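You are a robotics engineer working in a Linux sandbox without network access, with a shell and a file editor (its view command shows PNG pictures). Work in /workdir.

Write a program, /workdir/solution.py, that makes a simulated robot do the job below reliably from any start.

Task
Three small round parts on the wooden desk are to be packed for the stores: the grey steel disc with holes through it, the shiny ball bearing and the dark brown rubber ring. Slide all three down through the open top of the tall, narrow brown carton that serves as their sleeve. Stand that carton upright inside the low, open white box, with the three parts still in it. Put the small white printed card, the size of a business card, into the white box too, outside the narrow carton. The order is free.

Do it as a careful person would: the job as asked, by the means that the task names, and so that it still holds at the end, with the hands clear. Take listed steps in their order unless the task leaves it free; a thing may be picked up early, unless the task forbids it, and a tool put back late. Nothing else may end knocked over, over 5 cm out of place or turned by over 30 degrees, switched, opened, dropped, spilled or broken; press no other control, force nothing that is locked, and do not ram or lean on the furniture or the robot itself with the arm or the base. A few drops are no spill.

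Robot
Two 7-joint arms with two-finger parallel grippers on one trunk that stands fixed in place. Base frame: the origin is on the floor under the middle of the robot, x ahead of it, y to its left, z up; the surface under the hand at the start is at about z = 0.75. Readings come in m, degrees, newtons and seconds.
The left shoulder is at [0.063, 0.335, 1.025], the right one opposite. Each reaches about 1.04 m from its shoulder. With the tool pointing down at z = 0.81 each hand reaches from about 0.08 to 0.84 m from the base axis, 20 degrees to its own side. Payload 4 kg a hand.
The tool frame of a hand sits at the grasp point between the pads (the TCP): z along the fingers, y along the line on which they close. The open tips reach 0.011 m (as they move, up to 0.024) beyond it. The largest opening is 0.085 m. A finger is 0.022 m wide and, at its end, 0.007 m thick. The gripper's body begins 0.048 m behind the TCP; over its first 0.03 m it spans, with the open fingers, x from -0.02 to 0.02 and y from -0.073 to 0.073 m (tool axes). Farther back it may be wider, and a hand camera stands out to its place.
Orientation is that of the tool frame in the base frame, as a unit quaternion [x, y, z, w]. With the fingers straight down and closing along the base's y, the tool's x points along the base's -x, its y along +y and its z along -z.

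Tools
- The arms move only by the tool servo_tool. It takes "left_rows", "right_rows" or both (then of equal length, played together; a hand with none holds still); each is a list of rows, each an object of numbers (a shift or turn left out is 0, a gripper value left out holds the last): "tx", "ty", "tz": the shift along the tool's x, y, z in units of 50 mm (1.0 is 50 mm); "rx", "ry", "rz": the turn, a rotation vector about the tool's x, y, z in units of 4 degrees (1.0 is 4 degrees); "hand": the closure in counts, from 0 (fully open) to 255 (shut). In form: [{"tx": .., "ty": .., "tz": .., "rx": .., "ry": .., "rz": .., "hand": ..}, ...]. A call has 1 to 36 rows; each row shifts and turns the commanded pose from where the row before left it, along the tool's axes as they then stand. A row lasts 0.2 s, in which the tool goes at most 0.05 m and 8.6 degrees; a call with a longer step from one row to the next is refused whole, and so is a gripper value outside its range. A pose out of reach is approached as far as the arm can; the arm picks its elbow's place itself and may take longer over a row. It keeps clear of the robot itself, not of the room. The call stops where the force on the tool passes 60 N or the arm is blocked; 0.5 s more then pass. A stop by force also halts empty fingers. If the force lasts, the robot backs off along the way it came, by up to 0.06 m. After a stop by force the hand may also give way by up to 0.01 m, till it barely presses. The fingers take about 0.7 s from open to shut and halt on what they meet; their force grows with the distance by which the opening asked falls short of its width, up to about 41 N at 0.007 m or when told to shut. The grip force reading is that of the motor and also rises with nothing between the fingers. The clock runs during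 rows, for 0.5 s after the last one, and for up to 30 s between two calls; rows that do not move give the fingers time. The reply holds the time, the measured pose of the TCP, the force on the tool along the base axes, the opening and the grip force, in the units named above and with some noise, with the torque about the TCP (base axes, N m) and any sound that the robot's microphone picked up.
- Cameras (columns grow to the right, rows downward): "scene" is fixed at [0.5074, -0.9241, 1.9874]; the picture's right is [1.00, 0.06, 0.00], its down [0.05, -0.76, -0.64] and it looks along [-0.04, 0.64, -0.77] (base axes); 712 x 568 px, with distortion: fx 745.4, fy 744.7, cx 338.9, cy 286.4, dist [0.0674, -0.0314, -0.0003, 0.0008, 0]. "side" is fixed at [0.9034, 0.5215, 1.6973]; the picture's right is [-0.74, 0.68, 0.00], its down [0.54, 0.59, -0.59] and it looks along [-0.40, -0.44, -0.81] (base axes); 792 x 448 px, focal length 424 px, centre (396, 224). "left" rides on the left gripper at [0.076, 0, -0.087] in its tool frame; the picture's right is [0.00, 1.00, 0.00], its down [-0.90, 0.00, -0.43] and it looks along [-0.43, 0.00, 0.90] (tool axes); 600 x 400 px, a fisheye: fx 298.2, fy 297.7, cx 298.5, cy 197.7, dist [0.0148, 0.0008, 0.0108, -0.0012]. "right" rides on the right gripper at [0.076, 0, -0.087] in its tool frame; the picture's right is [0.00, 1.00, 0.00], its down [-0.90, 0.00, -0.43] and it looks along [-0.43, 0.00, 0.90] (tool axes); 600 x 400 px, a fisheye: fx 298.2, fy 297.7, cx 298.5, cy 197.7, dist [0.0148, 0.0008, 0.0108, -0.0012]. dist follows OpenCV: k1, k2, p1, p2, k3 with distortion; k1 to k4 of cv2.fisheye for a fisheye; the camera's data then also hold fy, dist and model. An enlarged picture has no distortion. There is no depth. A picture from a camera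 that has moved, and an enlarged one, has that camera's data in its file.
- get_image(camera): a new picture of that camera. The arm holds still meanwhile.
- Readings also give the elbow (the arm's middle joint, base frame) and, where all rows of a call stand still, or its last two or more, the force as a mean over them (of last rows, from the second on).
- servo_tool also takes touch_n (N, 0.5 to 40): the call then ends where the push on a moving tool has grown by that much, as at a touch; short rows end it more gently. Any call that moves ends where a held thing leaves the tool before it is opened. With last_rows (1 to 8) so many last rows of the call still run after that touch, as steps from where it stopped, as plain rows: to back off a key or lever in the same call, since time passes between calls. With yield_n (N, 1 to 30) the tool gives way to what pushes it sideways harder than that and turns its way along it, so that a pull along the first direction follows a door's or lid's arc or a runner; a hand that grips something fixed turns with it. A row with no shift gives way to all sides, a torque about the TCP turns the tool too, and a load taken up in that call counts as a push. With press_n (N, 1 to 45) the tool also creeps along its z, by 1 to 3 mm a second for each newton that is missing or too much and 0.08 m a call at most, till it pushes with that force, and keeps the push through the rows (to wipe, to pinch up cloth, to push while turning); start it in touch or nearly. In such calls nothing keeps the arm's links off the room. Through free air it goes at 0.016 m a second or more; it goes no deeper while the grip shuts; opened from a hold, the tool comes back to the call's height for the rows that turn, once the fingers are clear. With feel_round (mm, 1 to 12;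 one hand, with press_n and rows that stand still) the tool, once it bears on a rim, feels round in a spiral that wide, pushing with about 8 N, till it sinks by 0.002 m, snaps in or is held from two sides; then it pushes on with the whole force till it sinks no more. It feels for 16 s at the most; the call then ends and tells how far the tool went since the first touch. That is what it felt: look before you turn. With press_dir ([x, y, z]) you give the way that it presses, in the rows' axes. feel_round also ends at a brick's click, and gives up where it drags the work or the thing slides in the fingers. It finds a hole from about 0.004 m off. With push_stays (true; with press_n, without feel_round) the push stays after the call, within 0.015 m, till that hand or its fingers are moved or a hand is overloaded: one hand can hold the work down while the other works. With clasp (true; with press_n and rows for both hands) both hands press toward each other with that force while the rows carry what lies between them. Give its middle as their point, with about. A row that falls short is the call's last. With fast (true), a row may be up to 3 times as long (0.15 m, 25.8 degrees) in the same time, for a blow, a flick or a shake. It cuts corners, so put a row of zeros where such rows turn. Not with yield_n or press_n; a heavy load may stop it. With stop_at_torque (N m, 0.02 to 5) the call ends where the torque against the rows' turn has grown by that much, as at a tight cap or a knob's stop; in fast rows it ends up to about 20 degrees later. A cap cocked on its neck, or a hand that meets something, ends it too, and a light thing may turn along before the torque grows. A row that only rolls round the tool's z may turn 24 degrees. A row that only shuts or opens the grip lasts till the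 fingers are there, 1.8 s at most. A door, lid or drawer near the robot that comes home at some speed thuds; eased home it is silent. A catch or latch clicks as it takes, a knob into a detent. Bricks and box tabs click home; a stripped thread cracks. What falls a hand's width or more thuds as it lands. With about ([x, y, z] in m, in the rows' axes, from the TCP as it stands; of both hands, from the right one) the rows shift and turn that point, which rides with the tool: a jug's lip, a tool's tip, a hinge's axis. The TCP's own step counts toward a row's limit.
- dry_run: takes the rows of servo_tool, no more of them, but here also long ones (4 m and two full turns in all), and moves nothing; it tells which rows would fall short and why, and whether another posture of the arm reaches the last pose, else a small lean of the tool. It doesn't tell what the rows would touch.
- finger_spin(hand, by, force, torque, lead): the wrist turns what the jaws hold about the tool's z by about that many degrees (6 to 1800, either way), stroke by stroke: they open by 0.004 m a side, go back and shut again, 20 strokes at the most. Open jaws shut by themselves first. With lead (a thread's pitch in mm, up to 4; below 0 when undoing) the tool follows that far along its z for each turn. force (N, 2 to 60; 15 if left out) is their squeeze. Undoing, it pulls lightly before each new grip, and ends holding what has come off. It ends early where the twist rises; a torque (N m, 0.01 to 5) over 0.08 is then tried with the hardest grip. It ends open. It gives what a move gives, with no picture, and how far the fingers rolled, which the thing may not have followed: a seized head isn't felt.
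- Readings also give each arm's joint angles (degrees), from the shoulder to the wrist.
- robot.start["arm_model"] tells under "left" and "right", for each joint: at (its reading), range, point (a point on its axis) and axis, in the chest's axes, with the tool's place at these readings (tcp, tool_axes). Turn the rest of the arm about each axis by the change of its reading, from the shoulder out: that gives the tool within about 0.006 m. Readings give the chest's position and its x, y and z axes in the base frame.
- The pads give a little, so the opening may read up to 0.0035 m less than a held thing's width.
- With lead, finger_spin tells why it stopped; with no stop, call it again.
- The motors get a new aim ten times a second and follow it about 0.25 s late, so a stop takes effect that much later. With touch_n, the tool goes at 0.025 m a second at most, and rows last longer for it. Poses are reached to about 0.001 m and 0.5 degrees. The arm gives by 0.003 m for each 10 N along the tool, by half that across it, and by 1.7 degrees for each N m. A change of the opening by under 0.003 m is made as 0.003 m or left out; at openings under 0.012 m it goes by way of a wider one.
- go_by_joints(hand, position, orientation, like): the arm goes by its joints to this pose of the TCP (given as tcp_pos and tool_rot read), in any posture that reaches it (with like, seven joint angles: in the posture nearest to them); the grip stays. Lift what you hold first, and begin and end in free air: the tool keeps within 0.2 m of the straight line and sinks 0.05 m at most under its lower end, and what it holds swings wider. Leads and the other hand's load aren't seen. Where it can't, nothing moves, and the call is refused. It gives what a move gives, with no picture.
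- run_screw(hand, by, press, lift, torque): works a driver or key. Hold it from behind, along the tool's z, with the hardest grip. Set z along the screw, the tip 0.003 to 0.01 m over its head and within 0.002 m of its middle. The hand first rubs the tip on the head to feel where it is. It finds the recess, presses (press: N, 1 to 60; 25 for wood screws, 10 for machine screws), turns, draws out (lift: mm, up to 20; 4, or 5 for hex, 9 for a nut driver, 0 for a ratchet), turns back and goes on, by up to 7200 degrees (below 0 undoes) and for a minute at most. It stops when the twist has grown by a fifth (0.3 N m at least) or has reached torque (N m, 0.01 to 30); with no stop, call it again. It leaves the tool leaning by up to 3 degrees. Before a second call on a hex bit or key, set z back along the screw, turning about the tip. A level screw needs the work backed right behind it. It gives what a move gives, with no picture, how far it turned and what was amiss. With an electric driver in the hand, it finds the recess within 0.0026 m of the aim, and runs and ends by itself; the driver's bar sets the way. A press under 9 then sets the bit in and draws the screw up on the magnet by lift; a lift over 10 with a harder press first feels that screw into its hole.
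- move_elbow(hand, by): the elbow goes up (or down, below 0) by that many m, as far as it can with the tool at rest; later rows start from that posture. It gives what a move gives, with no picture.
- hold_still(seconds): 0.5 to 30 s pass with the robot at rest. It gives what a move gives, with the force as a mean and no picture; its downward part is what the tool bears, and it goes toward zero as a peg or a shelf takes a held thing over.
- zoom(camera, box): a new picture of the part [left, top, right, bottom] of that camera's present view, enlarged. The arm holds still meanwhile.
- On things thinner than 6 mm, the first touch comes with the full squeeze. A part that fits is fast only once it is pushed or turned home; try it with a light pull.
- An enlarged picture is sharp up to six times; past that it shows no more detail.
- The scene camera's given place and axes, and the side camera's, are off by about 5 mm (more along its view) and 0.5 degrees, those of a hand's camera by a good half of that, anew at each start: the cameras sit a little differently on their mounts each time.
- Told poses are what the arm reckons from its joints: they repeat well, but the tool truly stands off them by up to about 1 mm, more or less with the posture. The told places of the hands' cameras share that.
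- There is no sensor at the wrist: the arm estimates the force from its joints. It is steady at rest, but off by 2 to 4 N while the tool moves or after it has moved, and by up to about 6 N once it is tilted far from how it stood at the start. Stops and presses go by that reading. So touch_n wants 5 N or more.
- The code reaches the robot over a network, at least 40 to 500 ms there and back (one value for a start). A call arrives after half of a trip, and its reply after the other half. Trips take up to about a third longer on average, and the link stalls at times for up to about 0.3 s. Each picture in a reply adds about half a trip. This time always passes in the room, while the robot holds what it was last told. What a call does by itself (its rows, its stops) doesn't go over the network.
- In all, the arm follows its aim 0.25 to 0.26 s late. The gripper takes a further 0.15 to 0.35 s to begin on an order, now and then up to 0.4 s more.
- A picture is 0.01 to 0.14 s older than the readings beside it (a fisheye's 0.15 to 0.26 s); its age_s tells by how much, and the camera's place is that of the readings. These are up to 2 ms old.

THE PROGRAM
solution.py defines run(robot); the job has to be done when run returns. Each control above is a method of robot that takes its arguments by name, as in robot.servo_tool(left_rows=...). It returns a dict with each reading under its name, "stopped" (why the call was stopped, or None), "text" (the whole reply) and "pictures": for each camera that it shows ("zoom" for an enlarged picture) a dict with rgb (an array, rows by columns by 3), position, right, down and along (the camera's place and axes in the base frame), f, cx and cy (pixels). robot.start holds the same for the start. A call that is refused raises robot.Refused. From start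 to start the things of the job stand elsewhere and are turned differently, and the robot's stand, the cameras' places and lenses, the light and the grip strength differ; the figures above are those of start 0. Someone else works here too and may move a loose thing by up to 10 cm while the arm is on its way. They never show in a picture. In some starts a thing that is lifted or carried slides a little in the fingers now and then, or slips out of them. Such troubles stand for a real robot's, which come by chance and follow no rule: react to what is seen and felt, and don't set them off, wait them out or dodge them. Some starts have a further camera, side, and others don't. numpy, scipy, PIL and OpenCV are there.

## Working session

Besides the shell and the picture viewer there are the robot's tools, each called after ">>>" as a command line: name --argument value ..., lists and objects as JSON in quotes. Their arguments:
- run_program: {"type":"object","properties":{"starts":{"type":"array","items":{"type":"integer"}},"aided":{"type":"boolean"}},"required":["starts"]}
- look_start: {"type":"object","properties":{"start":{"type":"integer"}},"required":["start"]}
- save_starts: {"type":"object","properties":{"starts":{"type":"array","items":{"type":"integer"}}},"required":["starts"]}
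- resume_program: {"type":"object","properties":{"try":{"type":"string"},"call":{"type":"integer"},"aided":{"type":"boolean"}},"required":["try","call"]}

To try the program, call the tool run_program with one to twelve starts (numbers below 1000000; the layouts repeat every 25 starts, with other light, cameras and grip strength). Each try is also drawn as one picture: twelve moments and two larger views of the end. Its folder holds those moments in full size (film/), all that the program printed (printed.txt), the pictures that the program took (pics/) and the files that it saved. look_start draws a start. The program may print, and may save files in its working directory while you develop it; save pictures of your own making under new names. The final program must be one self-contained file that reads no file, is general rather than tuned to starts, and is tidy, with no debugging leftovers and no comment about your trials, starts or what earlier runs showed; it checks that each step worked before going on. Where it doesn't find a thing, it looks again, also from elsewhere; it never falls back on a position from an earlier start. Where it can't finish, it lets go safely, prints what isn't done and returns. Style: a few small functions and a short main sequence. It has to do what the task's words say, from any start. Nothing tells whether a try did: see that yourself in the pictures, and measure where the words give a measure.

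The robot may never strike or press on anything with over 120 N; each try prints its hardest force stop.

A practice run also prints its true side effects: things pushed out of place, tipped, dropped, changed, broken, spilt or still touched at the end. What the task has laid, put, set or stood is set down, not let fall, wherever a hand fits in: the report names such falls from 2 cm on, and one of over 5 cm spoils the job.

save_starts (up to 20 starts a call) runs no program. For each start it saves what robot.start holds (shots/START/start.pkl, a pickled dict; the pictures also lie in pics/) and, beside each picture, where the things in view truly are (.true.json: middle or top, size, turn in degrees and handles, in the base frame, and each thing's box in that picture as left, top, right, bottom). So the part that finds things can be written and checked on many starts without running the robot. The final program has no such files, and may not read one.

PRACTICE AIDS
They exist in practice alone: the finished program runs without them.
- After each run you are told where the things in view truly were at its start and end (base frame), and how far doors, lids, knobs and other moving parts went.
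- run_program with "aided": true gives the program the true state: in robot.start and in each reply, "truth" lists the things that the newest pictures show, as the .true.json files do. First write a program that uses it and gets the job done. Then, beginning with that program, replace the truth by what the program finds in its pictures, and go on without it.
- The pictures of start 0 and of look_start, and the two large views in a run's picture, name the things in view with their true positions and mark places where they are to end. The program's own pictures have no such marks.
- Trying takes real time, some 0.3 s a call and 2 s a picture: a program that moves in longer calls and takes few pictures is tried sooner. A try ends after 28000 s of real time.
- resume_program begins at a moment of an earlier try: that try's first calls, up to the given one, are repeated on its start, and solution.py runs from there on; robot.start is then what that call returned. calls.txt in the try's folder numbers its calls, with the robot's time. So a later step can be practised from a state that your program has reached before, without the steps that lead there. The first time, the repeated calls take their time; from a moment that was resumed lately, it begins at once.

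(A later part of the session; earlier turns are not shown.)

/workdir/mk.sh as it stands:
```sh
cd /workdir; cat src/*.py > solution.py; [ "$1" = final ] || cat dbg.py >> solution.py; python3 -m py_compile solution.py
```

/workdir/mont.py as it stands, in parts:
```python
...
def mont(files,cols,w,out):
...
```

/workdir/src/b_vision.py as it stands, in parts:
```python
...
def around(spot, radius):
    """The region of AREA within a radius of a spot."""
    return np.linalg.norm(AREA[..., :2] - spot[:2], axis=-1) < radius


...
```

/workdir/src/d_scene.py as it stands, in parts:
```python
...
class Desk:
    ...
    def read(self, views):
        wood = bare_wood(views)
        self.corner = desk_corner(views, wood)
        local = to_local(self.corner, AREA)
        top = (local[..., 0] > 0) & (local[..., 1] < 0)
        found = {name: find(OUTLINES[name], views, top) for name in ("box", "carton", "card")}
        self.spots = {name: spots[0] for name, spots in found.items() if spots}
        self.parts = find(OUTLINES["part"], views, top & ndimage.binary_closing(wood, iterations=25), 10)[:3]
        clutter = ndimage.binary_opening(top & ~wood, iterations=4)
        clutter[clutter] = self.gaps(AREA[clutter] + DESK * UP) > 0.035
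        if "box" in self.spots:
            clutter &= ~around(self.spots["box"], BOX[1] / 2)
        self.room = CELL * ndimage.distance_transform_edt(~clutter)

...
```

```bash
cd /workdir && cat src/e_parts.py src/f_carton.py src/g_card.py src/h_main.py; cat t7.py t5.py tab.py
```

```text
# ---------------------------------------------------------------- the round parts

PART_OPEN, PART_SHUT = 0.064, 0.035
NUDGE = 0.012                           # a thing that has moved farther is approached anew


def part_pose(spot, rotation):
    """The pose in which the very ends of the pads take a part that lies at a spot."""
    pad = rotation @ [-0.01 * rotation[2, 0], 0, tip_reach(0.04)]
    return np.array([*(spot - pad)[:2], DESK + 0.0015 + tip_drop(rotation, 0.038)]), rotation


def mouth_pose(carton, rotation, held):
    """The pose that dips a held part into the carton's mouth, the fingers just over the rim."""
    height = DESK + CARTON[2] + 0.005 + tip_drop(rotation, 0.038)
    return np.array([*(carton - rotation @ held)[:2], height]), rotation


def plan_insert(desk, arm, taken_pitch):
    """The part only fits on edge, so the hand pitches over between taking and letting go."""
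    def plans():
        for yaw, skew, tilt in product((0, 180), (0, -10, 10), (60, 70, 80, -60, -70, -80)):
            if abs(taken_pitch + tilt) <= 65:
                rotation = pointing_down(desk.spots["carton"][2] + yaw + skew, taken_pitch + tilt)
                pose = mouth_pose(desk.spots["carton"], rotation, tip_reach(0.04) * UP)
                yield desk.plan(arm, [above(pose, 0.06), pose], 0.05, ["carton"],
                                abs(skew) / 20 + (80 - abs(tilt)) / 40 + 0.4 * (tilt > 0))

    return best(plans())


def plan_pick(desk, index):
    """The best way to take a part such that the same hand can put it into the carton."""
    def plans():
        for arm, pitch in product(desk.arms, range(-30, 31, 10)):
            insert = plan_insert(desk, arm, pitch)
            for yaw in range(0, 360, 15) if insert else ():
                pose = part_pose(desk.parts[index], pointing_down(yaw, pitch))
                yield desk.plan(arm, [above(pose, 0.055), pose], PART_OPEN, [index],
                                (pitch / 30) ** 2 + 0.2 * arm.parked - insert.merit)

    return best(plans())


def holds_part(arm):
    return arm.width > 0.03 and arm.squeeze > 1.2


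def pick_part(desk, index, plan):
    """Take a part off the desk; returns its middle in the tool frame, or None if it had moved."""
    arm = desk.begin(plan)
    arm.grip(PART_OPEN)
    arm.move(plan.poses[1])
    old = desk.parts[index]
    others = desk.parts[:index] + desk.parts[index + 1:]
    seen = [spot for spot in find(OUTLINES["part"], [arm.look()], around(old, 0.13))
            if all(apart(spot, other) > 0.02 for other in others)]
    if not seen:
        raise Setback("a part is no longer where it was")
    desk.parts[index] = spot = min(seen, key=lambda s: apart(s, old))
    if apart(spot, old) > NUDGE:
        return None
    pose = part_pose(spot, plan.poses[1][1])
    arm.move(above(pose, 0.025), 0.015)
    if arm.creep(pose) > 0.004:
        raise Setback("the fingers met something on the way down")
    arm.grip(PART_SHUT)
    if not holds_part(arm):
        raise Setback("the fingers missed the part")
    arm.way_back = pose
    held = (to_room(spot, 0.006 * UP) - arm.pose[0]) @ arm.pose[1] * [1, 0, 1]
    desk.parts = others
    arm.move(plan.poses[1], 0.015)
    return held


def insert_part(desk, arm, held):
    """Turn the held part on edge over the carton and let it slide in."""
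    pitch = -np.degrees(np.arcsin(arm.way_back[1][2, 0]))
    for _ in range(3):
        plan = plan_insert(desk, arm, pitch)
        desk.begin(plan).move(plan.poses[1])
        if desk.update("carton", arm.look(load=[(*held, 0.026)])) < NUDGE:
            break
    else:
        raise Setback("the carton doesn't stay in place")
    pose = mouth_pose(desk.spots["carton"], plan.poses[1][1], held)
    arm.move(above(pose, 0.025), 0.015)
    if arm.creep(pose) > 0.004 or not holds_part(arm):
        raise Setback("the part did not enter the carton")
    arm.grip(max(arm.width + 0.008, 0.05))
    arm.way_back = None
    arm.move(above(pose, 0.04), 0.01)
    desk.update("carton", desk.look_at(to_room(desk.spots["carton"], 0.1 * UP), [arm]))


def pack_parts(desk):
    """Put in the parts one by one, the handiest first; move the carton where it is in the way."""
    for _ in range(8):
        plans = [plan_pick(desk, index) for index in range(len(desk.parts))]
        if not plans:
            return
        plan = best(plans)
        if plan is None:
            shift_carton(desk)
            continue
        held = pick_part(desk, [other is plan for other in plans].index(True), plan)
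        if held is not None:
            insert_part(desk, plan.arm, held)


# ---------------------------------------------------------------- the carton

def carton_pose(spot, yaw, pitch, floor=0.0):
    """The pose that holds the standing carton just under its rim."""
    return to_room(spot, (floor + CARTON[2] - 0.02) * UP), pointing_down(spot[2] + yaw, pitch)


def plan_carry(desk, targets, floor, lift):
    """The best plan to carry the carton upright to one of the spots, with its grasp and spot."""
    options = []
    for arm, target, flip, yaw, pitch in product(desk.arms, targets, (0, 180), range(0, 360, 90),
                                                 (0, -15, 15, -30, 30, -45)):
        target = target + flip * UP
        start = carton_pose(desk.spots["carton"], yaw, pitch)
        end = carton_pose(target, yaw, pitch, floor)
        cost = abs(pitch) / 45 + abs(wrap(target[2] - desk.spots["carton"][2])) / 200 + (yaw % 180 == 0)
        plan = desk.plan(arm, [above(start, 0.1), start, above(start, lift), above(end, lift), end],
                         skip=["carton"], cost=cost)
        if plan:
            options.append((plan, yaw, pitch, target))
    if not options:
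        raise Setback("no hand can carry the carton to where it has to go")
    return max(options, key=lambda option: option[0].merit)


def pick_carton(desk, targets, floor, lift):
    """Take the carton by its top and lift it; returns the arm, the grasp and the spot to go to."""
    for _ in range(3):
        plan, yaw, pitch, target = plan_carry(desk, targets, floor, lift)
        arm = desk.begin(plan)
        arm.grip(OPEN)
        arm.move(plan.poses[1])
        if desk.update("carton", arm.look()) < NUDGE:
            break
    else:
        raise Setback("the carton doesn't stay in place")
    pose = carton_pose(desk.spots["carton"], yaw, pitch)
    width = CARTON[0 if yaw % 180 else 1]
    arm.move(above(pose, 0.05), 0.015)
    if arm.creep(pose) > 0.004:
        raise Setback("the fingers met the carton's rim")
    arm.grip(width + 0.006)
    arm.grip(width - 0.002)
    if arm.squeeze < 3:
        raise Setback("the fingers missed the carton")
    arm.way_back = pose
    arm.move(above(pose, lift), 0.012)
    return arm, (yaw, pitch), target


def stand_carton(desk, arm, grasp, spot, floor):
    """Lower the held carton till it stands, let go, and see that it stays upright there."""
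    pose = carton_pose(spot, *grasp, floor)
    arm.move(above(pose, arm.aim[0][2] - pose[0][2]), 0.015, 4)
    if arm.creep(above(pose, -0.003)) > 0.03:
        raise Setback("the carton came down on something")
    if arm.squeeze < 3:
        raise Setback("the carton has left the fingers")
    arm.grip(OPEN)
    arm.way_back = None
    arm.move(above(pose, 0.1), 0.015)
    desk.spots["carton"] = spot
    if desk.update("carton", arm.look(), floor) > NUDGE:
        raise Setback("the carton doesn't stand where it was set")


def free_spot(desk):
    """A spot with room all round that both hands reach, off the card's way to the edge."""
    points = AREA[::10, ::10].reshape(-1, 3) + DESK * UP
    local = to_local(desk.corner, points)
    room = np.min([desk.gaps(points, ["carton", "chair"]), desk.clutter_gaps(points),
                   local[:, 0] + 0.03, -local[:, 1]], 0)
    if "card" in desk.spots and not desk.in_box("card"):
        for point in np.linspace(desk.spots["card"], desk.corner, 10):
            room = np.minimum(room, apart(points.T, point) - 0.03)
    merit = np.minimum(room, 0.14) - 0.2 * apart(points.T, (0.6, 0))
    merit[apart(points.T, desk.spots["box"]) < BOX[1] / 2] = -1
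    return points[merit.argmax()] * [1, 1, 0]


def shift_carton(desk):
    """Stand the carton on a free spot with its broad side to the robot."""
    spot = free_spot(desk)
    way = np.linspace(desk.spots["carton"], spot, 20) * [1, 1, 0] + (DESK + 0.07) * UP
    clear = min(desk.gaps(way, ["carton"]).min(), desk.clutter_gaps(way[3:]).min()) > 0.05
    arm, grasp, spot = pick_carton(desk, [spot], 0.0, 0.03 if clear else BOX[2] + 0.035)
    stand_carton(desk, arm, grasp, spot, 0.0)


def box_carton(desk):
    """Stand the carton in the half of the white box that the card leaves free."""
    def place():
        return np.array([*to_room(desk.spots["box"], [0, 0.033 * end, 0])[:2], desk.spots["box"][2] + 90])

    card = desk.spots["card"] if desk.in_box("card") else np.zeros(3)
    end = -1 if to_local(desk.spots["box"], card)[1] > 0 else 1
    arm, grasp, spot = pick_carton(desk, [place()], WALL, BOX[2] + 0.035)
    flip = spot - place()
    arm.move(above(carton_pose(spot, *grasp), BOX[2] + 0.035), 0.02, 5)
    axis = to_room(spot, np.outer(np.linspace(0.13, 0.25, 5), UP))
    load = np.c_[(axis - arm.pose[0]) @ arm.pose[1], np.full(5, 0.046)]
    desk.update("box", arm.look(load=load))
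    stand_carton(desk, arm, grasp, place() + flip, WALL)


# ---------------------------------------------------------------- the card

SLANT = 30                              # the card sticks out over the left edge at this angle
INSET = 0.011                           # with its middle this far from the edge
BITE = 0.019                            # how much of it the pads take
ASIDE = 0.009                           # the left pads sit this far off its middle line


def level(heading):
    """Tool orientation with the fingers level along a heading, one over the other."""
    return pointing_down(heading + 90, 0, -90)


def edge_spot(desk, inset):
    return np.array([*to_room(desk.corner, [0.085, -inset, 0])[:2], desk.corner[2] + SLANT])


def plan_slide(desk, goal):
    """A stroke with two fingertips on the card that brings it nearer to a spot."""
    card = desk.spots["card"].copy()
    card[2] = goal[2] + wrap(card[2] - goal[2], 180)
    strokes = np.ceil(max(apart(card, goal) / 0.2, abs(card[2] - goal[2]) / 45, 0.1))

    def plans(end):
        for arm, yaw, pitch in product(desk.arms, range(-90, 91, 30), (0, -15, -25, -35)):
            poses = []
            for spot in (card, end):
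                rotation = pointing_down(spot[2] + yaw, pitch)
                tip = rotation @ [0.011 * np.sign(pitch), 0, tip_reach(0.016)]
                poses.append((to_room(spot, [0, -0.012, CARD[2]]) - tip, rotation))
            yield desk.plan(arm, [above(poses[0], 0.07), *poses], 0.016,
                            cost=abs(pitch) / 60 + abs(yaw) / 200 + arm.parked)

    for detour in (0, 25, -25, 50, -50, 75, -75, 100, -100):
        end = card + turn("z", detour) @ (goal - card) / strokes
        way = np.linspace(card, end, 9)[2:] * [1, 1, 0] + DESK * UP
        room = min(desk.gaps(way).min(), desk.clutter_gaps(way).min() + 0.02)
        plan = best(plans(end)) if room > 0.055 else None
        if plan:
            return plan, end
    return None, None


def slide_card(desk, plan, end):
    """Press the fingertips on the card, draw it along and look where it has got to."""
    arm = desk.begin(plan)
    arm.grip(0.016)
    _, hover, start, finish = plan.poses
    arm.move(hover)
    arm.move(above(start, 0.006), 0.015)
    press = dict(press_n=9, press_dir=(-UP @ start[1]).tolist())
    arm.play([{}] * 6, None, push_stays=True, **press)
    target = np.array([*finish[0][:2], arm.pose[0][2]]), finish[1]
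    arm.play([{}] + arm.rows(between(arm.aim, target, 0.0065, 2)), None, **press)
    arm.steer(above(arm.aim, 0.02), 0.004, 2)
    arm.aim = arm.pose
    desk.spots["card"] = end
    sight_card(desk, [arm])


def sight_card(desk, arms):
    """Look closely at the card, and at the desk's edge if that is near."""
    near = apart(desk.spots["card"], desk.corner) < 0.17
    view = desk.look_at(to_room(desk.spots["card"], [0, 0, 0]), arms, -0.02)
    desk.update("card", view)
    if near:
        desk.corner = refine(OUTLINES["corner"], [view], desk.corner)[0]


def overhang_card(desk):
    """Slide the card till one end sticks out over the desk's left edge."""
    sight_card(desk, desk.arms)
    for _ in range(12):
        card, goal = desk.spots["card"], edge_spot(desk, INSET)
        twist = abs(wrap(card[2] - goal[2], 180))
        if abs(to_local(desk.corner, card)[1] + INSET) < 0.003 and apart(card, goal) < 0.02 and twist < 6:
            return
        if apart(card, goal) > 0.06 or twist > 15:
            goal = edge_spot(desk, 0.04)
        plan, end = plan_slide(desk, goal)
        if plan:
            slide_card(desk, plan, end)
        else:
            shift_carton(desk)
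    raise Setback("the card could not be slid to the edge")


def holds_card(arm):
    return 0.0004 < arm.width < 0.004


def pinch_card(desk):
    """Take the overhanging end by its faces with the left hand and lift the card in over the desk."""
    card = desk.spots["card"].copy()
    card[2] = desk.corner[2] + SLANT + wrap(card[2] - desk.corner[2] - SLANT, 180)
    rotation = level(card[2] - 90)
    position = to_room(card, [ASIDE, CARD[1] / 2 - BITE + tip_reach(0), CARD[2]])
    ahead = rotation[:, 2]
    before = position - 0.04 * ahead, rotation
    plan = desk.plan(desk.left, [before, (position, rotation)], 0.025)
    arm = desk.begin(plan)
    arm.grip(0.025)
    arm.move(above(before, 0.1))
    arm.move(before, 0.015)
    if arm.creep((position, rotation)) > 0.004:
        arm.move(before, 0.01)
        raise Setback("the fingers met the desk's edge")
    arm.grip(0.012)
    arm.grip(0)
    if not holds_card(arm):
        arm.grip(0.025)
        arm.move(before, 0.01)
        raise Setback("the fingers missed the card")
    arm.move((position + 0.015 * UP, rotation), 0.008)
    arm.move((position + 0.08 * UP + 0.065 * ahead, rotation), 0.02)
    del desk.spots["card"]


def hand_over(desk):
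    """Pass the card to the right hand, which takes it by a long side."""
    left, right = desk.arms
    card = np.array([0.62, 0.06, 45.0])
    height = TRAVEL - DESK
    offer = to_room(card, [ASIDE, CARD[1] / 2 - BITE + tip_reach(0), height]), level(-45)
    take = to_room(card, [BITE - CARD[0] / 2 - tip_reach(0), -0.008, height]), level(45) * [-1, -1, 1]
    before = take[0] - 0.06 * take[1][:, 2], take[1]
    plan = desk.plan(right, [before, take], 0.025)
    left.rise()
    left.move(offer)
    right.grip(0.025)
    right.swing(before, plan.joints)
    if right.creep(take) > 0.004:
        raise Setback("the hands met")
    right.grip(0.012)
    right.grip(0)
    if not holds_card(right):
        raise Setback("the right hand missed the card")
    left.grip(0.025)
    left.move((offer[0] - 0.1 * offer[1][:, 2], offer[1]), 0.015)


def plan_lay(desk):
    """Stand the card's free edge near one end of the box, leaning toward the middle."""
    def plans():
        for end, lean, pitch in product((0, 180), (20, 28, 36), (0, -10, 10)):
            for flip in ([1, 1, 1], [-1, -1, 1]):
                spot = desk.spots["box"] + end * UP
                rotation = pointing_down(spot[2], 0, -lean) @ turn("y", pitch) * flip
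                edge = rotation @ [0, 0, tip_reach(0) - BITE + CARD[0]]
                height = WALL + 0.003 + CARD[1] / 2 * abs(rotation[2, 0])
                pose = to_room(spot, [0, 0.014 - BOX[1] / 2, height]) - edge, rotation
                yield desk.plan(desk.right, [above(pose, 0.12), pose], 0.014,
                                cost=abs(pitch) / 10 - lean / 40)

    return best(plans())


def lay_card(desk):
    """Set the card's edge on the box's floor, and let it down off the lower finger."""
    for _ in range(3):
        plan, old = plan_lay(desk), desk.spots["box"]
        arm = desk.begin(plan)
        arm.move(plan.poses[1])
        if desk.update("box", arm.look()) < NUDGE:
            break
    else:
        raise Setback("the box doesn't stay in place")
    pose = plan.poses[2][0] + (desk.spots["box"] - old) * [1, 1, 0], plan.poses[2][1]
    arm.move(above(pose, 0.08), 0.015)
    if arm.creep(pose) > 0.015 or not holds_card(arm):
        raise Setback("the card did not reach the box's floor")
    arm.grip(0.014)
    arm.way_back = None
    arm.creep((arm.aim[0] - 0.03 * pose[1][:, 2], pose[1]))
    desk.spots["card"] = desk.spots["box"].copy()
    view = desk.look_at(to_room(desk.spots["box"], 0.05 * UP), [arm])
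    desk.update("box", view)
    desk.update("card", view, WALL)


def pack_card(desk):
    if plan_lay(desk) is None:
        shift_carton(desk)
    overhang_card(desk)
    pinch_card(desk)
    hand_over(desk)
    lay_card(desk)


# ---------------------------------------------------------------- the job

def run(robot):
    desk = Desk(robot)
    desk.survey()
    pack_parts(desk)
    pack_card(desk)
    box_carton(desk)
    desk.survey()
import glob,time,types
exec(''.join(open(f).read() for f in sorted(glob.glob('src/*.py'))))
import t5; from cam import start; from tab import truth
np.set_printoptions(precision=3,suppress=True,linewidth=200)
def d(p):
    if not p: return None
    R=p.poses[-1][1]; return '%s yaw %.0f pitch %.0f m %.2f q%s'%(p.arm.side,np.degrees(np.arctan2(R[1,0],R[0,0])),-np.degrees(np.arcsin(R[2,0])),p.merit,p.joints.round().astype(int))
print(level(0), pointing_down(0,0,-20))
for s in range(50,62):
    W=t5.views(s); D=Desk(types.SimpleNamespace(start=start(s%25))); t=time.time(); D.read(W['left']+W['right'])
    print(s,to_local(D.corner,truth(s%25)['supplier card']['centre']),truth(s%25)['supplier card']['yaw']-D.corner[2],len(D.parts),'free',free_spot(D),'%.1f'%(time.time()-t)); t=time.time()
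    for i in range(len(D.parts)): print('   ',D.parts[i][:2],d(plan_pick(D,i)))
    D.parts=[]
    print('    lay',d(plan_lay(D)),'slide',d(plan_slide(D,edge_spot(D,0.04))[0]),'%.1f'%(time.time()-t))
import time,glob
exec(open('src/a_head.py').read()+open('src/b_vision.py').read())
from cam import load; from tab import truth
np.set_printoptions(precision=1,suppress=True,linewidth=200)
def views(s,cal=True):
    out={}
    for side,sg in (('left',1),('right',-1)):
        P=[load(f) for f in sorted(glob.glob(f'runs/007_start{s}/pics/*_{side}.png'))][1:]
        p=P[-1]; A=np.array([p['right'],p['down'],p['along']]).T
        a=np.radians(25.55); R=A@np.array([[0,1,0],[-np.cos(a),0,-np.sin(a)],[-np.sin(a),0,np.cos(a)]])
        sh=camera_shift(P,p['position']-R@([0.0756,0.0004,-0.0854] if side=='left' else [0.0759,-0.0011,-0.086]),R,0.0853)
        out[side]=[View(p,R@sh*cal,[(*(p['position']+R@sh+R@(b[:3]-sh-[0.076,0,-0.086])),b[3]) for b in hand_balls(0.085) if b[2]>-0.09]) for p in P]
    return out
if __name__=='__main__':
  E={}
  for s in range(50,62):
    T=truth(s%25); W=views(s); V=W['left']+W['right']; reg=np.ones(AREA.shape[:2],bool); t=time.time(); W0=views(s,0)
    for n,tn in (('carton',['narrow carton']),('box',['small white box']),('card',['supplier card']),('part',['threading die','ball bearing','oil seal']),('corner',[])):
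        F=find(n,V,reg); o=[]
        for k in tn:
            c=np.array([*T[k]['centre'][:2],T[k]['yaw']]); i=np.argmin([np.hypot(*(f[0]-c)[:2]) for f in F]); f=F.pop(i); e=f[0]-c
            o.append('#%d %.2f %s'%(i,f[1],np.r_[e[:2]*1000,wrap(e[2],180) if n!='part' else 0]))
            if n!='card':
              for side in W:
                for cal,w in ((1,W),(0,W0)):
                    g=climb(lambda sp:likeness(OUTLINES[n],w[side],sp),c,(.004,.004,2 if n!='part' else 0)); E.setdefault((n,side,cal),[]).append((g[0]-c)[:2]*1000)
        if n=='corner':
            f=F.pop(0); o.append('%.2f %s %.1f'%(f[1],to_local(f[0],T['supplier card']['centre'])[:2]*1000,T['supplier card']['yaw']-f[0][2]))
        print(s,n,*o,'| false %.2f'%F[0][1],F[0][0][:2]*100)
  for k,e in E.items(): print(k,np.median(e,0),1.48*np.median(abs(e-np.median(e,0)),0))
import json,glob,pickle,sys
def truth(s):
    T={}
    for f in glob.glob(f'shots/{s}/pics/*.true.json'):
        for t in json.load(open(f))['things']:
            if 'centre' in t: T[t['name']]=t
    return T
if __name__=='__main__':
  for s in range(40):
    T=truth(s); d=pickle.load(open(f'shots/{s}/start.pkl','rb'))
    print(s,list(d['pictures']),d['left_tcp_pos'],d['right_tcp_pos'],d['chest position'], d['pictures']['scene']['position'], d['pictures']['left']['f'],d['pictures']['left']['rgb'].shape)
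    for n in sorted(T): print('    ',n,T[n]['centre'],T[n]['size'],T[n]['yaw'],T[n]['foot_top_z'])
```

View /workdir/start0/pics/000_scene.png

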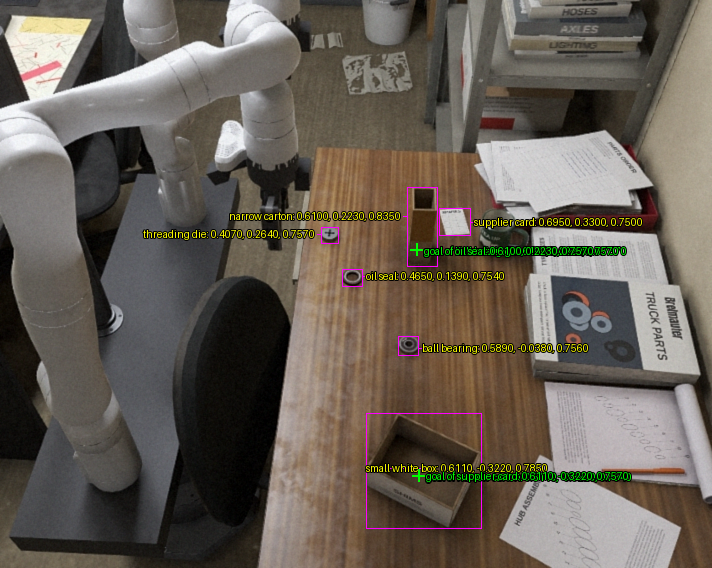

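View /workdir/start0/pics/000_side.png

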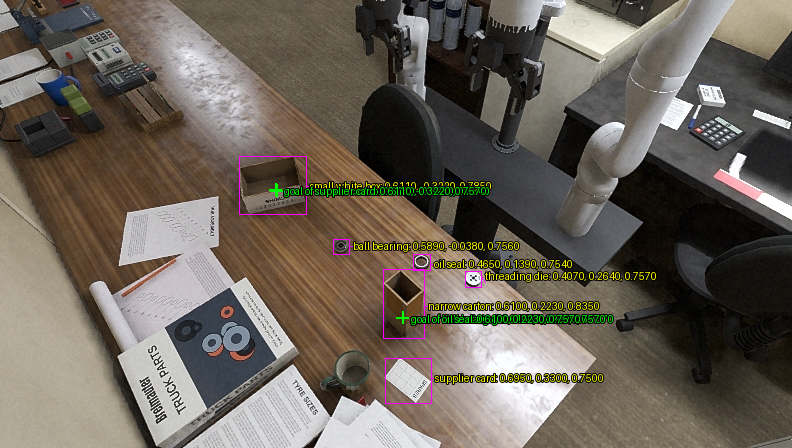

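```bash
cd /workdir && cat cam.py mont.py; ls runs; nproc; free -g
```

```text
import numpy as np, cv2, pickle, json
def project(pic,P):
    d=np.asarray(P,float)-pic['position']
    x,y,z=d@np.asarray(pic['right']),d@np.asarray(pic['down']),d@np.asarray(pic['along'])
    m=pic.get('model'); k=pic.get('dist')
    if m=='fisheye':
        r=np.hypot(x,y)+1e-12; t=np.arctan2(r,z); t2=t*t
        s=t*(1+t2*(k[0]+t2*(k[1]+t2*(k[2]+t2*k[3]))))/r
        a,b=x*s,y*s
    else:
        z=np.maximum(z,1e-3); a,b=x/z,y/z
        if m=='radial':
            r2=np.minimum(a*a+b*b,1.5); s=1+r2*(k[0]+r2*(k[1]+r2*k[4]))
            a,b=a*s+2*k[2]*a*b+k[3]*(r2+2*a*a), b*s+k[2]*(r2+2*b*b)+2*k[3]*a*b
    return np.stack([pic['cx']+pic['f']*a,pic['cy']+pic.get('fy',pic['f'])*b],-1)
def rays(pic,uv):
    uv=np.asarray(uv,float).reshape(-1,1,2)
    K=np.array([[pic['f'],0,pic['cx']],[0,pic.get('fy',pic['f']),pic['cy']],[0,0,1]])
    if pic.get('model')=='fisheye': n=cv2.fisheye.undistortPoints(uv,K,np.asarray(pic['dist'],float))
    else: n=cv2.undistortPoints(uv,K,np.asarray(pic.get('dist',np.zeros(5)),float))
    n=n.reshape(-1,2)
    d=n[:,:1]*np.asarray(pic['right'])+n[:,1:]*np.asarray(pic['down'])+np.asarray(pic['along'])
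    return d/np.linalg.norm(d,axis=1,keepdims=True)
def onplane(pic,uv,z):
    d=rays(pic,uv); return np.asarray(pic['position'])+d*((z-pic['position'][2])/d[:,2:])
def tri(obs):
    A=np.zeros((3,3));b=np.zeros(3)
    for pic,uv in obs:
        d=rays(pic,uv)[0]; M=np.eye(3)-np.outer(d,d); A+=M; b+=M@np.asarray(pic['position'])
    return np.linalg.solve(A,b)
def ortho(pic,z=0.75,x=(0.1,1.1),y=(-0.7,0.8),res=0.002):
    X,Y=np.meshgrid(np.arange(x[0],x[1],res),np.arange(y[0],y[1],res),indexing='ij')
    uv=project(pic,np.stack([X,Y,np.full_like(X,z)],-1)).astype(np.float32)
    return cv2.remap(pic['rgb'],uv[...,0],uv[...,1],cv2.INTER_LINEAR)
def start(s): return pickle.load(open(f'/workdir/shots/{s}/start.pkl','rb'))
def load(f):
    p=json.load(open(f[:-4]+'.json'))
    for k in ('position','right','down','along','dist'):
        if k in p: p[k]=np.array(p[k],float)
    p['rgb']=cv2.imread(f)[...,::-1].copy(); return p
import sys,cv2,numpy as np
def mont(files,cols,w,out):
    ims=[]
    for f in files:
        im=cv2.imread(f) if isinstance(f,str) else f
        im=cv2.resize(im,(w,int(im.shape[0]*w/im.shape[1])),interpolation=cv2.INTER_AREA if w<im.shape[1] else cv2.INTER_CUBIC)
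        ims.append(im)
    h=max(i.shape[0] for i in ims)
    rows=(len(ims)+cols-1)//cols
    M=np.zeros((rows*h,cols*w,3),np.uint8)
    for k,i in enumerate(ims): M[k//cols*h:k//cols*h+i.shape[0],k%cols*w:k%cols*w+w]=i
    cv2.imwrite(out,M)
if __name__=='__main__':
    mont(sys.argv[4:],int(sys.argv[2]),int(sys.argv[3]),sys.argv[1])
003_start0
004_start2
005_start2
006_start2
007_start50
007_start51
007_start52
007_start53
007_start54
007_start55
007_start56
007_start57
007_start58
007_start59
007_start60
007_start61
2
               total        used        free      shared  buff/cache   available
Mem:               3           0           3           0           0           3
Swap:              0           0           0
```

```bash
cd /workdir && python3 - <<'E'
import re
p='src/d_scene.py'; s=open(p).read()
s=s.replace('''        if "box" in self.spots:
            clutter &= ~around(self.spots["box"], BOX[1] / 2)
''','''        for name, radius in (("box", BOX[1] / 2), ("card", CARD[1] * 0.7)):
            if name in self.spots:
                clutter &= ~around(self.spots[name], radius)
''')
open(p,'w').write(s)
s=open('t7.py').read()
s=s.replace("    D.parts=[]","    D.parts=[]; IM.append(np.uint8(np.clip(D.room*2500,0,200)+55*(D.room>0))[::-1,::-1,None].repeat(3,2))").replace("for s in range","IM=[]\nfor s in range")+"from mont import mont; mont(IM,4,400,'v/a.jpg')\n"
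open('t7.py','w').write(s)
E
time python3 t7.py
```

```text
[[ 0. -0.  1.]
 [ 1.  0. -0.]
 [ 0.  1.  0.]] [[ 1.     0.     0.   ]
 [ 0.    -0.94  -0.342]
 [ 0.     0.342 -0.94 ]]
50 [ 0.348 -0.254  0.   ] 9.275 3 free [0.66 0.12 0.  ] 4.6
    [ 0.589 -0.034] right yaw 180 pitch 10 m 8.44 q[ 33  36   0  42   5  93 148]
    [0.463 0.14 ] right yaw -90 pitch 20 m 8.37 q[  42   33    0   51  -15   82 -132]
    [0.405 0.271] right yaw -75 pitch 30 m 7.82 q[  49   42    0   39  -25   82 -125]
    lay right yaw 64 pitch 0 m 4.05 q[ -9  17 -28  86  38  56  34] slide left yaw -40 pitch -25 m 3.60 q[ -3  36  14  48 -31  85  64] 2.3
51 [ 0.346 -0.259  0.   ] 8.925 3 free [0.52 0.22 0.  ] 4.6
    [0.589 0.065] left yaw 120 pitch 10 m 8.21 q[  24   35    0   46   -6   92 -144]
    [ 0.545 -0.014] left yaw 105 pitch 10 m 8.15 q[  32   36    0   43   -7   93 -138]
    [0.769 0.046] right yaw 60 pitch -20 m 6.24 q[ 24  41   0  37 -12  86  36]
    lay right yaw 58 pitch -0 m 4.30 q[31 42  0 41 32 80 25] slide left yaw 54 pitch -15 m 4.02 q[  7  40   0  37  11  93 -48] 1.6
52 [ 0.349 -0.255  0.   ] 9.35 3 free [ 0.7  -0.06  0.  ] 4.5
    [0.475 0.093] right yaw -105 pitch 10 m 7.48 q[  43   34    0   46   -5   91 -149]
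    [0.565 0.044] left yaw 180 pitch 10 m 8.43 q[ 33  32   0  50   5  90 147]
    [ 0.632 -0.225] right yaw 0 pitch -0 m 7.83 q[ 11  39   0  37   0 104 -11]
    lay right yaw 32 pitch -0 m 4.29 q[ 38  19   0  81  36  86 -11] slide left yaw 14 pitch -15 m 4.01 q[ 12  40   0  37   4  89 -16] 2.2
53 [ 0.349 -0.254  0.   ] 9.875 3 free [0.58 0.12 0.  ] 4.2
    [ 0.667 -0.024] left yaw 180 pitch 20 m 8.37 q[ 36  41   0  37  12  86 145]
    [0.772 0.206] left yaw 135 pitch 20 m 8.36 q[   5   41    0   37  -13   87 -141]
    [0.818 0.12 ] None
    lay right yaw 77 pitch 0 m 4.05 q[ -2  28 -36  71  44  61  37] slide left yaw 24 pitch -15 m 4.04 q[  7  40   0  37   5  89 -20] 1.3
54 [ 0.348 -0.248  0.   ] 9.825 3 free [0.6  0.02 0.  ] 4.3
    [0.432 0.08 ] left yaw 45 pitch 10 m 8.35 q[ 28  21   0  68 -10  94 -73]
    [0.646 0.2  ] left yaw -165 pitch 10 m 8.45 q[ 16  35   0  44   5  92 150]
    [ 0.498 -0.112] right yaw -90 pitch 10 m 8.43 q[  21   22    0   66   -9   88 -111]
    lay right yaw -75 pitch -0 m 3.92 q[ 36  26  63  84 -50  59 -39] slide left yaw 51 pitch -15 m 3.92 q[ 10  40   0  37  12  94 -50] 2.2
55 [ 0.351 -0.255  0.   ] 9.850000000000001 3 free [0.54 0.08 0.  ] 4.1
    [ 0.615 -0.063] right yaw -120 pitch 10 m 8.37 q[  22   38    0   40   -6   95 -143]
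    [ 0.613 -0.202] right yaw -105 pitch 10 m 7.98 q[   8   33    0   49   -9   95 -114]
    [ 0.805 -0.094] right yaw -105 pitch 30 m 6.67 q[   6   43    0   37  -28   89 -113]
    lay right yaw -26 pitch 0 m 4.29 q[-18  25   0  71 -36  80  -3] slide left yaw 15 pitch -15 m 4.23 q[ 22  40   0  37   7  90 -26] 1.4
56 [ 0.35  -0.255  0.   ] 8.8375 3 free [0.58 0.14 0.  ] 4.1
    [0.674 0.002] left yaw 120 pitch 20 m 8.20 q[  23   41    0   37  -12   86 -144]
    [ 0.785 -0.101] left yaw 120 pitch 30 m 7.66 q[  25   43    0   37  -17   76 -144]
    [ 0.554 -0.048] left yaw 0 pitch -0 m 7.32 q[ 38  39   0  37   0 104 -38]
    lay right yaw -19 pitch 0 m 4.29 q[ -5  20   0  79 -36  74  -6] slide left yaw 21 pitch -15 m 4.05 q[  8  40   0  37   5  89 -19] 1.1
57 [ 0.348 -0.251  0.   ] 10.0625 3 free [0.64 0.02 0.  ] 4.8
    [ 0.432 -0.005] right yaw -30 pitch 10 m 7.89 q[ 36  29   0  55  -9 100 -67]
    [0.51  0.133] left yaw 90 pitch 10 m 8.46 q[  18   22    0   66  -10   89 -108]
    [ 0.674 -0.174] right yaw -120 pitch 20 m 8.21 q[   7   36    0   45  -16   87 -127]
    lay right yaw -4 pitch 0 m 4.29 q[  2  16   0  85 -37  78   2] slide left yaw 27 pitch -15 m 3.83 q[-10  38 -42  48  33  89 -37] 2.1
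58 [ 0.348 -0.253  0.   ] 10.2625 3 free [ 0.74 -0.16  0.  ] 4.6
    [0.629 0.143] left yaw -165 pitch 10 m 8.28 q[ 22  36   0  43   6  93 144]
    [0.402 0.041] left yaw 30 pitch 10 m 8.13 q[ 34  22   0  66  -9  96 -65]
    [0.614 0.268] left yaw -150 pitch 10 m 8.31 q[ 11  29   0  56   6  88 140]
    lay right yaw -40 pitch 0 m 4.05 q[ 51  23  44  81 -44  57 -38] slide left yaw 26 pitch -15 m 3.84 q[-14  38 -41  47  32  89 -31] 1.6
59 [ 0.348 -0.255  0.   ] 9.475000000000001 3 free [0.52 0.1  0.  ] 4.5
    [0.758 0.033] right yaw 180 pitch 20 m 8.38 q[ 32  41   0  37  10  85 149]
    [ 0.772 -0.099] None
    [0.649 0.198] left yaw -165 pitch 10 m 8.46 q[ 16  36   0  43   5  92 150]
    lay right yaw -162 pitch 0 m 3.93 q[  6  31   0  62 145 -94  11] slide left yaw 25 pitch -15 m 3.97 q[  0  41 -25  37  25  91 -30] 1.3
60 [ 0.348 -0.251  0.   ] 9.9 3 free [0.6 0.  0. ] 4.4
    [ 0.482 -0.204] left yaw 105 pitch 20 m 7.80 q[  48   41    0   37   -9   85 -153]
    [ 0.451 -0.078] right yaw -75 pitch 20 m 6.04 q[ 19  17   0  76 -20  86 -93]
    [ 0.765 -0.001] left yaw 120 pitch 20 m 7.92 q[  20   41    0   37  -13   87 -141]
    lay right yaw 28 pitch -0 m 4.18 q[25 45  0 37 36 95  8] slide left yaw 49 pitch -15 m 3.97 q[ 16  40   0  37  12  94 -53] 1.3
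61 [ 0.348 -0.256  0.   ] 9.537500000000001 3 free [ 0.74 -0.06  0.  ] 4.4
    [0.479 0.033] left yaw 45 pitch 10 m 8.13 q[ 30  31   0  52 -10 100 -76]
    [0.624 0.108] right yaw -105 pitch 20 m 8.37 q[  32   41    0   37  -13   88 -138]
    [0.588 0.017] right yaw 165 pitch 20 m 8.37 q[ 42  38   0  42  17  89 124]
    lay right yaw -59 pitch 0 m 4.04 q[ 45  17  58  91 -45  57 -32] slide left yaw 13 pitch -15 m 4.21 q[ 15  40   0  37   5  89 -18] 2.4
real	1m23.970s
user	1m20.902s
sys	0m3.763s
```

View /workdir/v/a.jpg

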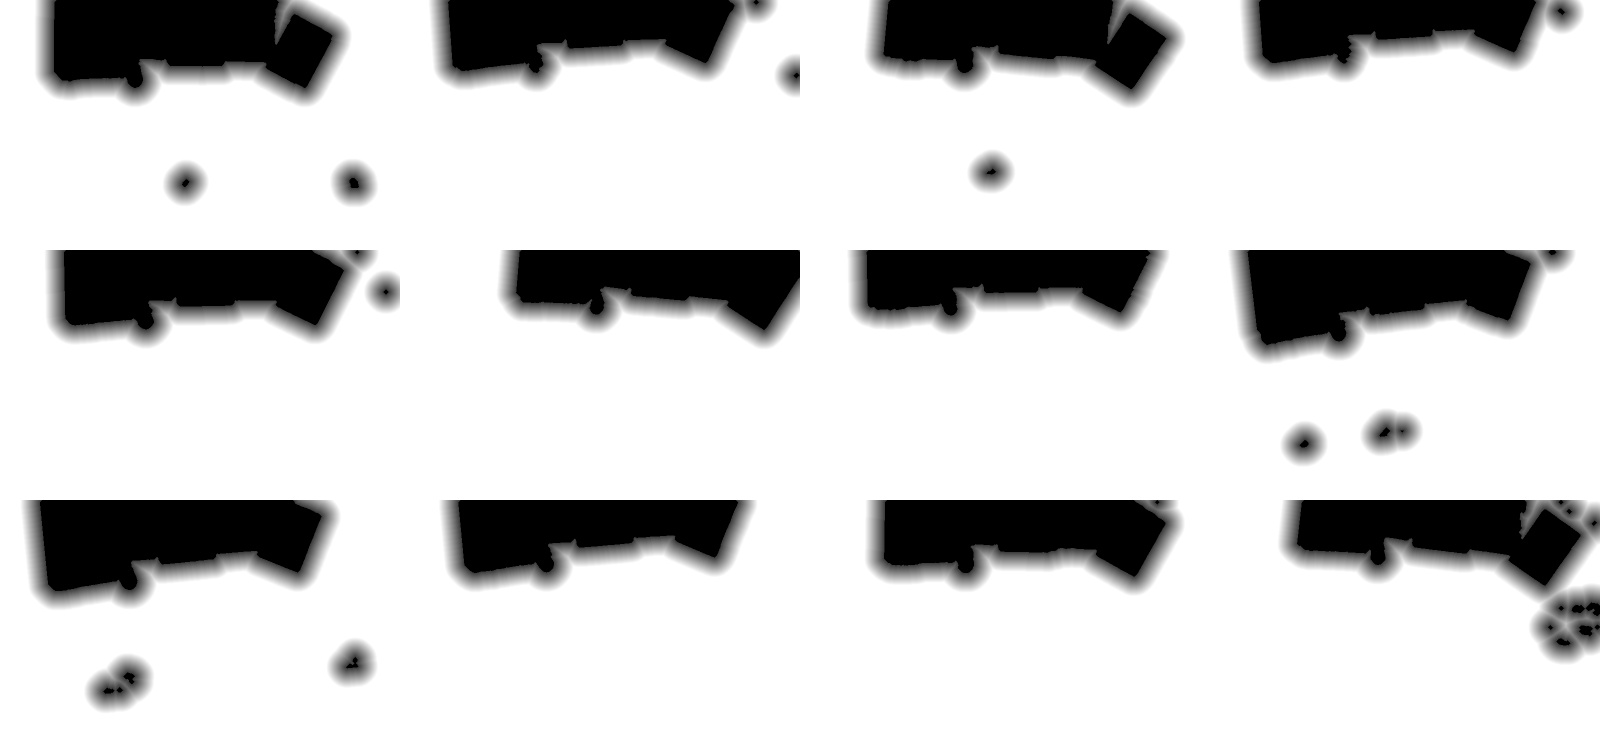

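```bash
cd /workdir && sed -i 's/binary_opening(top & ~wood, iterations=4)/binary_opening(top \& ~wood, iterations=9)/' src/d_scene.py && grep -n "iterations=9" src/d_scene.py && bash mk.sh
```

```text
55:        clutter = ndimage.binary_opening(top & ~wood, iterations=9)
```

>>> run_program --starts '[50,51]' --aided true

```text
start 50: the program ran to its end; ended at 87 s after 46 calls; force stops 0; side effects: small bearing is still touched; picture: runs/008_start50/film.png
truly, at the start (base frame, m): threading die middle [0.407, 0.264, 0.757], turned -137.0 degrees; narrow carton middle [0.61, 0.223, 0.835], turned -179.0 degrees; ball bearing middle [0.589, -0.038, 0.756], turned -138.0 degrees; oil seal middle [0.465, 0.139, 0.754], turned -143.0 degrees; small white box top [0.611, -0.322, 0.754], turned -116.0 degrees; supplier card middle [0.695, 0.33, 0.75], turned 9.0 degrees; small white box middle [0.611, -0.322, 0.785], turned -116.0 degrees
truly, at the end (base frame, m): threading die middle [0.407, 0.264, 0.757], turned -137.0 degrees; narrow carton middle [0.61, 0.223, 0.835], turned -179.0 degrees; ball bearing middle [0.585, -0.038, 1.101], turned -137.0 degrees; oil seal middle [0.465, 0.139, 0.754], turned -143.0 degrees; small white box top [0.611, -0.322, 0.754], turned -116.0 degrees; supplier card middle [0.695, 0.33, 0.75], turned 9.0 degrees; small white box middle [0.611, -0.322, 0.785], turned -116.0 degrees
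truly, parts that move: desk chair seat turns from -170 (shut) to 170 (open) degrees: -0 at the start, -0 to -0 on the way, -0 at the end; far pedestal top drawer slides from 0 (shut) to 400 (open) mm: 20 at the start, 20 to 20 on the way, 20 at the end
p = getattr(s.r, n)(**k)
               ~~~~~~~~~~~~~~~^^^^^
           ~~~~~~~~~~~~^^
Refused: it found no way there; nothing moved

start 51: the program ran to its end; ended at 85 s after 47 calls; force stops 0; side effects: thread die is still touched; picture: runs/008_start51/film.png
truly, at the start (base frame, m): threading die middle [0.586, 0.064, 0.757], turned -35.0 degrees; narrow carton middle [0.723, 0.124, 0.835], turned 148.0 degrees; ball bearing middle [0.542, -0.017, 0.756], turned -112.0 degrees; oil seal middle [0.765, 0.044, 0.754], turned 172.0 degrees; small white box top [0.694, -0.107, 0.754], turned -122.0 degrees; supplier card middle [0.744, 0.322, 0.75], turned 13.0 degrees; small white box middle [0.694, -0.107, 0.785], turned -122.0 degrees
truly, at the end (base frame, m): threading die middle [0.586, 0.07, 1.101], turned -36.0 degrees; narrow carton middle [0.723, 0.124, 0.835], turned 148.0 degrees; ball bearing middle [0.542, -0.017, 0.756], turned -112.0 degrees; oil seal middle [0.765, 0.044, 0.754], turned 172.0 degrees; small white box top [0.694, -0.107, 0.754], turned -122.0 degrees; supplier card middle [0.744, 0.322, 0.75], turned 13.0 degrees; small white box middle [0.694, -0.107, 0.785], turned -122.0 degrees
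truly, parts that move: far pedestal top drawer slides from 0 (shut) to 400 (open) mm: 20 at the start, 20 to 20 on the way, 20 at the end; desk chair seat turns from -170 (shut) to 170 (open) degrees: -0 at the start, -0 to -0 on the way, -0 at the end
p = getattr(s.r, n)(**k)
               ~~~~~~~~~~~~~~~^^^^^
           ~~~~~~~~~~~~^^
Refused: it found no way there; nothing moved
```

```bash
cd /workdir; cut -c1-220 runs/008_start50/log.txt | grep -v "^ \|^$"; grep -v " \. " runs/008_start51/log.txt | cut -c1-250 | grep -v "^ \|^$"; tail -3 runs/008_start50/calls.txt | cut -c1-400;  tail -3 runs/008_start51/calls.txt | cut -c1-400
```

```text
[0 0s] > survey
[1 8s]    . go_by left 0 [0.3501, 0.6496, 1.1496] f [-0.1, -0.6, 0.3] w 0.0852 0.0 q [-49   9   2  78  -4  83  21] 
[2 14s]    . go_by right 0 [0.3502, -0.6506, 1.1502] f [1.4, -0.2, -2.2] w 0.0852 0.1 q [-47   9   4  78  -4  84  21] 
[3 17s]    . go_by left 0 [0.3996, 0.3796, 1.1201] f [0.0, 0.4, -0.2] w 0.0852 0.1 q [-12 -15   1 111  -7  57  16] 
[4 18s]    . servo left 1 [0.3997, 0.38, 1.12] f [-0.1, 0.5, -0.2] w 0.0852 0.1 q [-13 -15   1 111  -7  57  16] 
[7 21s]    . servo left 4 [0.5594, 0.3016, 1.1207] f [-1.8, -1.0, 0.5] w 0.0852 0.1 q [ -5   7 -11  91   5  55  -7] 
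[10 25s]    . servo left 6 [0.7204, 0.1214, 1.1211] f [-0.2, 0.1, -0.4] w 0.0852 0.0 q [ 18  37 -10  48  18  72 -26] 
[13 29s]    . servo left 4 [0.5606, 0.0402, 1.12] f [-1.5, -1.3, 0.4] w 0.0852 0.1 q [ 32  21 -10  73  23  67 -46] 
[16 32s]    . servo left 4 [0.4003, 0.0998, 1.1203] f [0.8, -1.0, -0.3] w 0.0852 0.0 q [ 36   0 -13  99  22  64 -55] 
[19 38s]    . go_by left 0 [0.3492, 0.6503, 1.1496] f [-0.2, -0.6, 0.3] w 0.0852 0.0 q [-49   9   2  78  -4  83  21] 
[20 40s]    . go_by right 0 [0.4005, -0.3794, 1.1204] f [-0.8, -1.0, -2.1] w 0.0852 0.0 q [-12 -15   1 111  -7  57  16] 
[21 41s]    . servo right 1 [0.4001, -0.3798, 1.1205] f [-1.2, -1.3, -2.0] w 0.0852 0.1 q [-12 -15   1 111  -7  57  16] 
[24 44s]    . servo right 4 [0.5595, -0.3012, 1.1206] f [-0.8, -2.0, -2.8] w 0.0852 0.1 q [ -5   7 -11  91   5  55  -7] 
[27 48s]    . servo right 6 [0.7206, -0.1195, 1.12] f [0.5, -1.4, 0.4] w 0.0852 0.0 q [ 18  37 -10  48  18  72 -27] 
[30 50s]    . servo right 4 [0.5597, -0.0401, 1.12] f [-0.1, -0.9, -1.3] w 0.0852 0.0 q [ 33  21  -9  74  23  66 -47] 
[33 52s]    . servo right 4 [0.4004, -0.1002, 1.1202] f [-0.4, 0.8, -0.6] w 0.0852 0.1 q [ 36  -1 -12 100  22  64 -55] 
[35 53s] FIND box 10 [ 0.614 -0.321 64.2  ] 0.87 err  box [3.1 0.5] 0.2
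[35 53s] FIND carton 10 [0.608 0.223 0.9  ] 0.90 err rton [-1.5 -0.5] -0.1
[35 53s] FIND card 10 [0.693 0.33  9.75 ] 0.83 err card [-1.7 -0.5] 0.8
[35 53s] FIND part 10 [ 0.588 -0.038  0.   ] 0.76 err ring [-0.5  0.3] -0.0|[0.406 0.268 0.   ] 0.72 err  die [-1.2  3.5] -0.0|[0.464 0.141 0.   ] 0.70 err seal [-0.7  1.7] -0.0
[35 53s] > pick_part 0
[36 73s]    . go_by right 0 [0.5869, -0.0378, 1.1195] f [-1.0, -0.9, -1.9] w 0.0852 0.1 q [ 31  36  -1  43   6  92 148] 
[37 74s]    . servo right 1 [0.5868, -0.0377, 1.1195] f [-1.1, -0.9, -2.0] w 0.0639 0.1 q [ 31  36  -1  43   6  92 148] 
[38 77s]    . servo right 10 [0.5872, -0.0374, 0.8304] f [-0.7, 1.0, -0.2] w 0.0644 0.0 q [ 32  46   0  80   7  46 144] 
[38 77s]       TRUTH parts catalogue [0.984, 0.011, 0.762] yaw -91.0 tilt 0 
[39 78s]       TRUTH parts catalogue [0.982, 0.009, 0.791] yaw -93.0 tilt 0 
[39 78s]       TRUTH parts catalogue [0.984, 0.011, 0.762] yaw -91.0 tilt 0 
[40 78s]       TRUTH parts catalogue [0.982, 0.009, 0.791] yaw -93.0 tilt 0 
[40 78s]       TRUTH parts catalogue [0.984, 0.011, 0.762] yaw -91.0 tilt 0 
[40 78s] FIND part 1 [ 0.592 -0.038  0.   ] 0.72 err ring [ 2.6 -0.4] -0.0
[41 79s]    . servo right 3 [0.5893, -0.0382, 0.8002] f [-0.4, 0.0, -0.1] w 0.0639 0.1 q [ 31  48   0  81   7  42 144] 
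[41 79s]       TRUTH parts catalogue [0.982, 0.009, 0.791] yaw -93.0 tilt 0 
[41 79s]       TRUTH parts catalogue [0.984, 0.011, 0.762] yaw -91.0 tilt 0 
[42 81s]    . servo right 7 [0.5899, -0.0383, 0.7762] f [1.3, -0.6, -0.1] w 0.0644 0.1 q [ 31  51   0  81   8  40 143] 
[42 81s]       TRUTH parts catalogue [0.982, 0.009, 0.791] yaw -93.0 tilt 0 
[42 81s]       TRUTH parts catalogue [0.984, 0.011, 0.762] yaw -91.0 tilt 0 
[43 83s]    . servo right 1 [0.59, -0.0381, 0.7763] f [0.8, -0.9, 0.2] w 0.0388 18.0 q [ 31  51   0  82   8  40 143] 
[43 83s]       TRUTH parts catalogue [0.982, 0.009, 0.791] yaw -93.0 tilt 0 
[43 83s]       TRUTH parts catalogue [0.984, 0.011, 0.762] yaw -91.0 tilt 0 
[44 84s]    . servo right 4 [0.5863, -0.0373, 0.8313] f [0.3, 0.8, -1.4] w 0.0388 17.7 q [ 31  46  -1  80   8  46 143] 
[44 84s]       TRUTH ball bearing [0.585, -0.038, 0.811] yaw -137.0 tilt 0  in right tool [ 4.8 -0.7 19.8]
[44 84s]       TRUTH parts catalogue [0.982, 0.009, 0.791] yaw -93.0 tilt 0 
[44 84s]       TRUTH parts catalogue [0.984, 0.011, 0.762] yaw -91.0 tilt 0 
[44 84s] > insert_part
[45 87s]    . servo right 10 [0.5862, -0.0375, 1.1207] f [0.3, 2.2, -1.4] w 0.0388 18.3 q [ 31  36  -1  43   6  93 149] 
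[45 87s]       TRUTH ball bearing [0.586, -0.038, 1.1] yaw -137.0 tilt 0  in right tool [ 3.7 -0.5 20.4]
[45 87s] REFUSED go_by_joints it found no way there; nothing moved
[45 87s] CRASH Traceback (most recent call last):
Refused: it found no way there; nothing moved
[45 87s] cpu 9.888917141
[0 0s] > survey
[35 50s] FIND box 10 [ 0.695 -0.106 58.294] 0.83 err  box [1.  0.7] 0.3
[35 50s] FIND carton 10 [  0.723   0.125 147.862] 0.86 err rton [0.1 0.6] -0.1
[35 50s] FIND card 10 [ 0.743  0.323 13.688] 0.81 err card [-0.8  0.9] 0.7
[35 50s] FIND part 10 [ 0.542 -0.016  0.   ] 0.80 err ring [0.1 0.9] -0.0|[0.589 0.067 0.   ] 0.79 err  die [2.9 2.6] 0.0|[0.766 0.045 0.   ] 0.77 err seal [1.1 0.8] 0.0
[35 50s] > pick_part 1
[41 76s] FIND part 1 [0.588 0.061 0.   ] 0.78 err  die [ 2.3 -2.7] 0.0|[ 0.542 -0.018  0.   ] 0.62 err ring [-0.3 -0.6] -0.0
[45 82s]       TRUTH threading die [0.586, 0.069, 0.812] yaw -36.0 tilt 0  in left tool [ 4.3 -0.6 18.3]
[45 82s] > insert_part
[46 85s]       TRUTH threading die [0.586, 0.069, 1.101] yaw -36.0 tilt 0  in left tool [ 4.4 -1.1 17.6]
[46 85s] REFUSED go_by_joints it found no way there; nothing moved
[46 85s] CRASH Traceback (most recent call last):
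Refused: it found no way there; nothing moved
[46 85s] cpu 8.996767129
43 82.6 s servo_tool
44 84.0 s servo_tool
45 86.6 s servo_tool
44 80.6 s servo_tool
45 82.0 s servo_tool
46 84.6 s servo_tool
```

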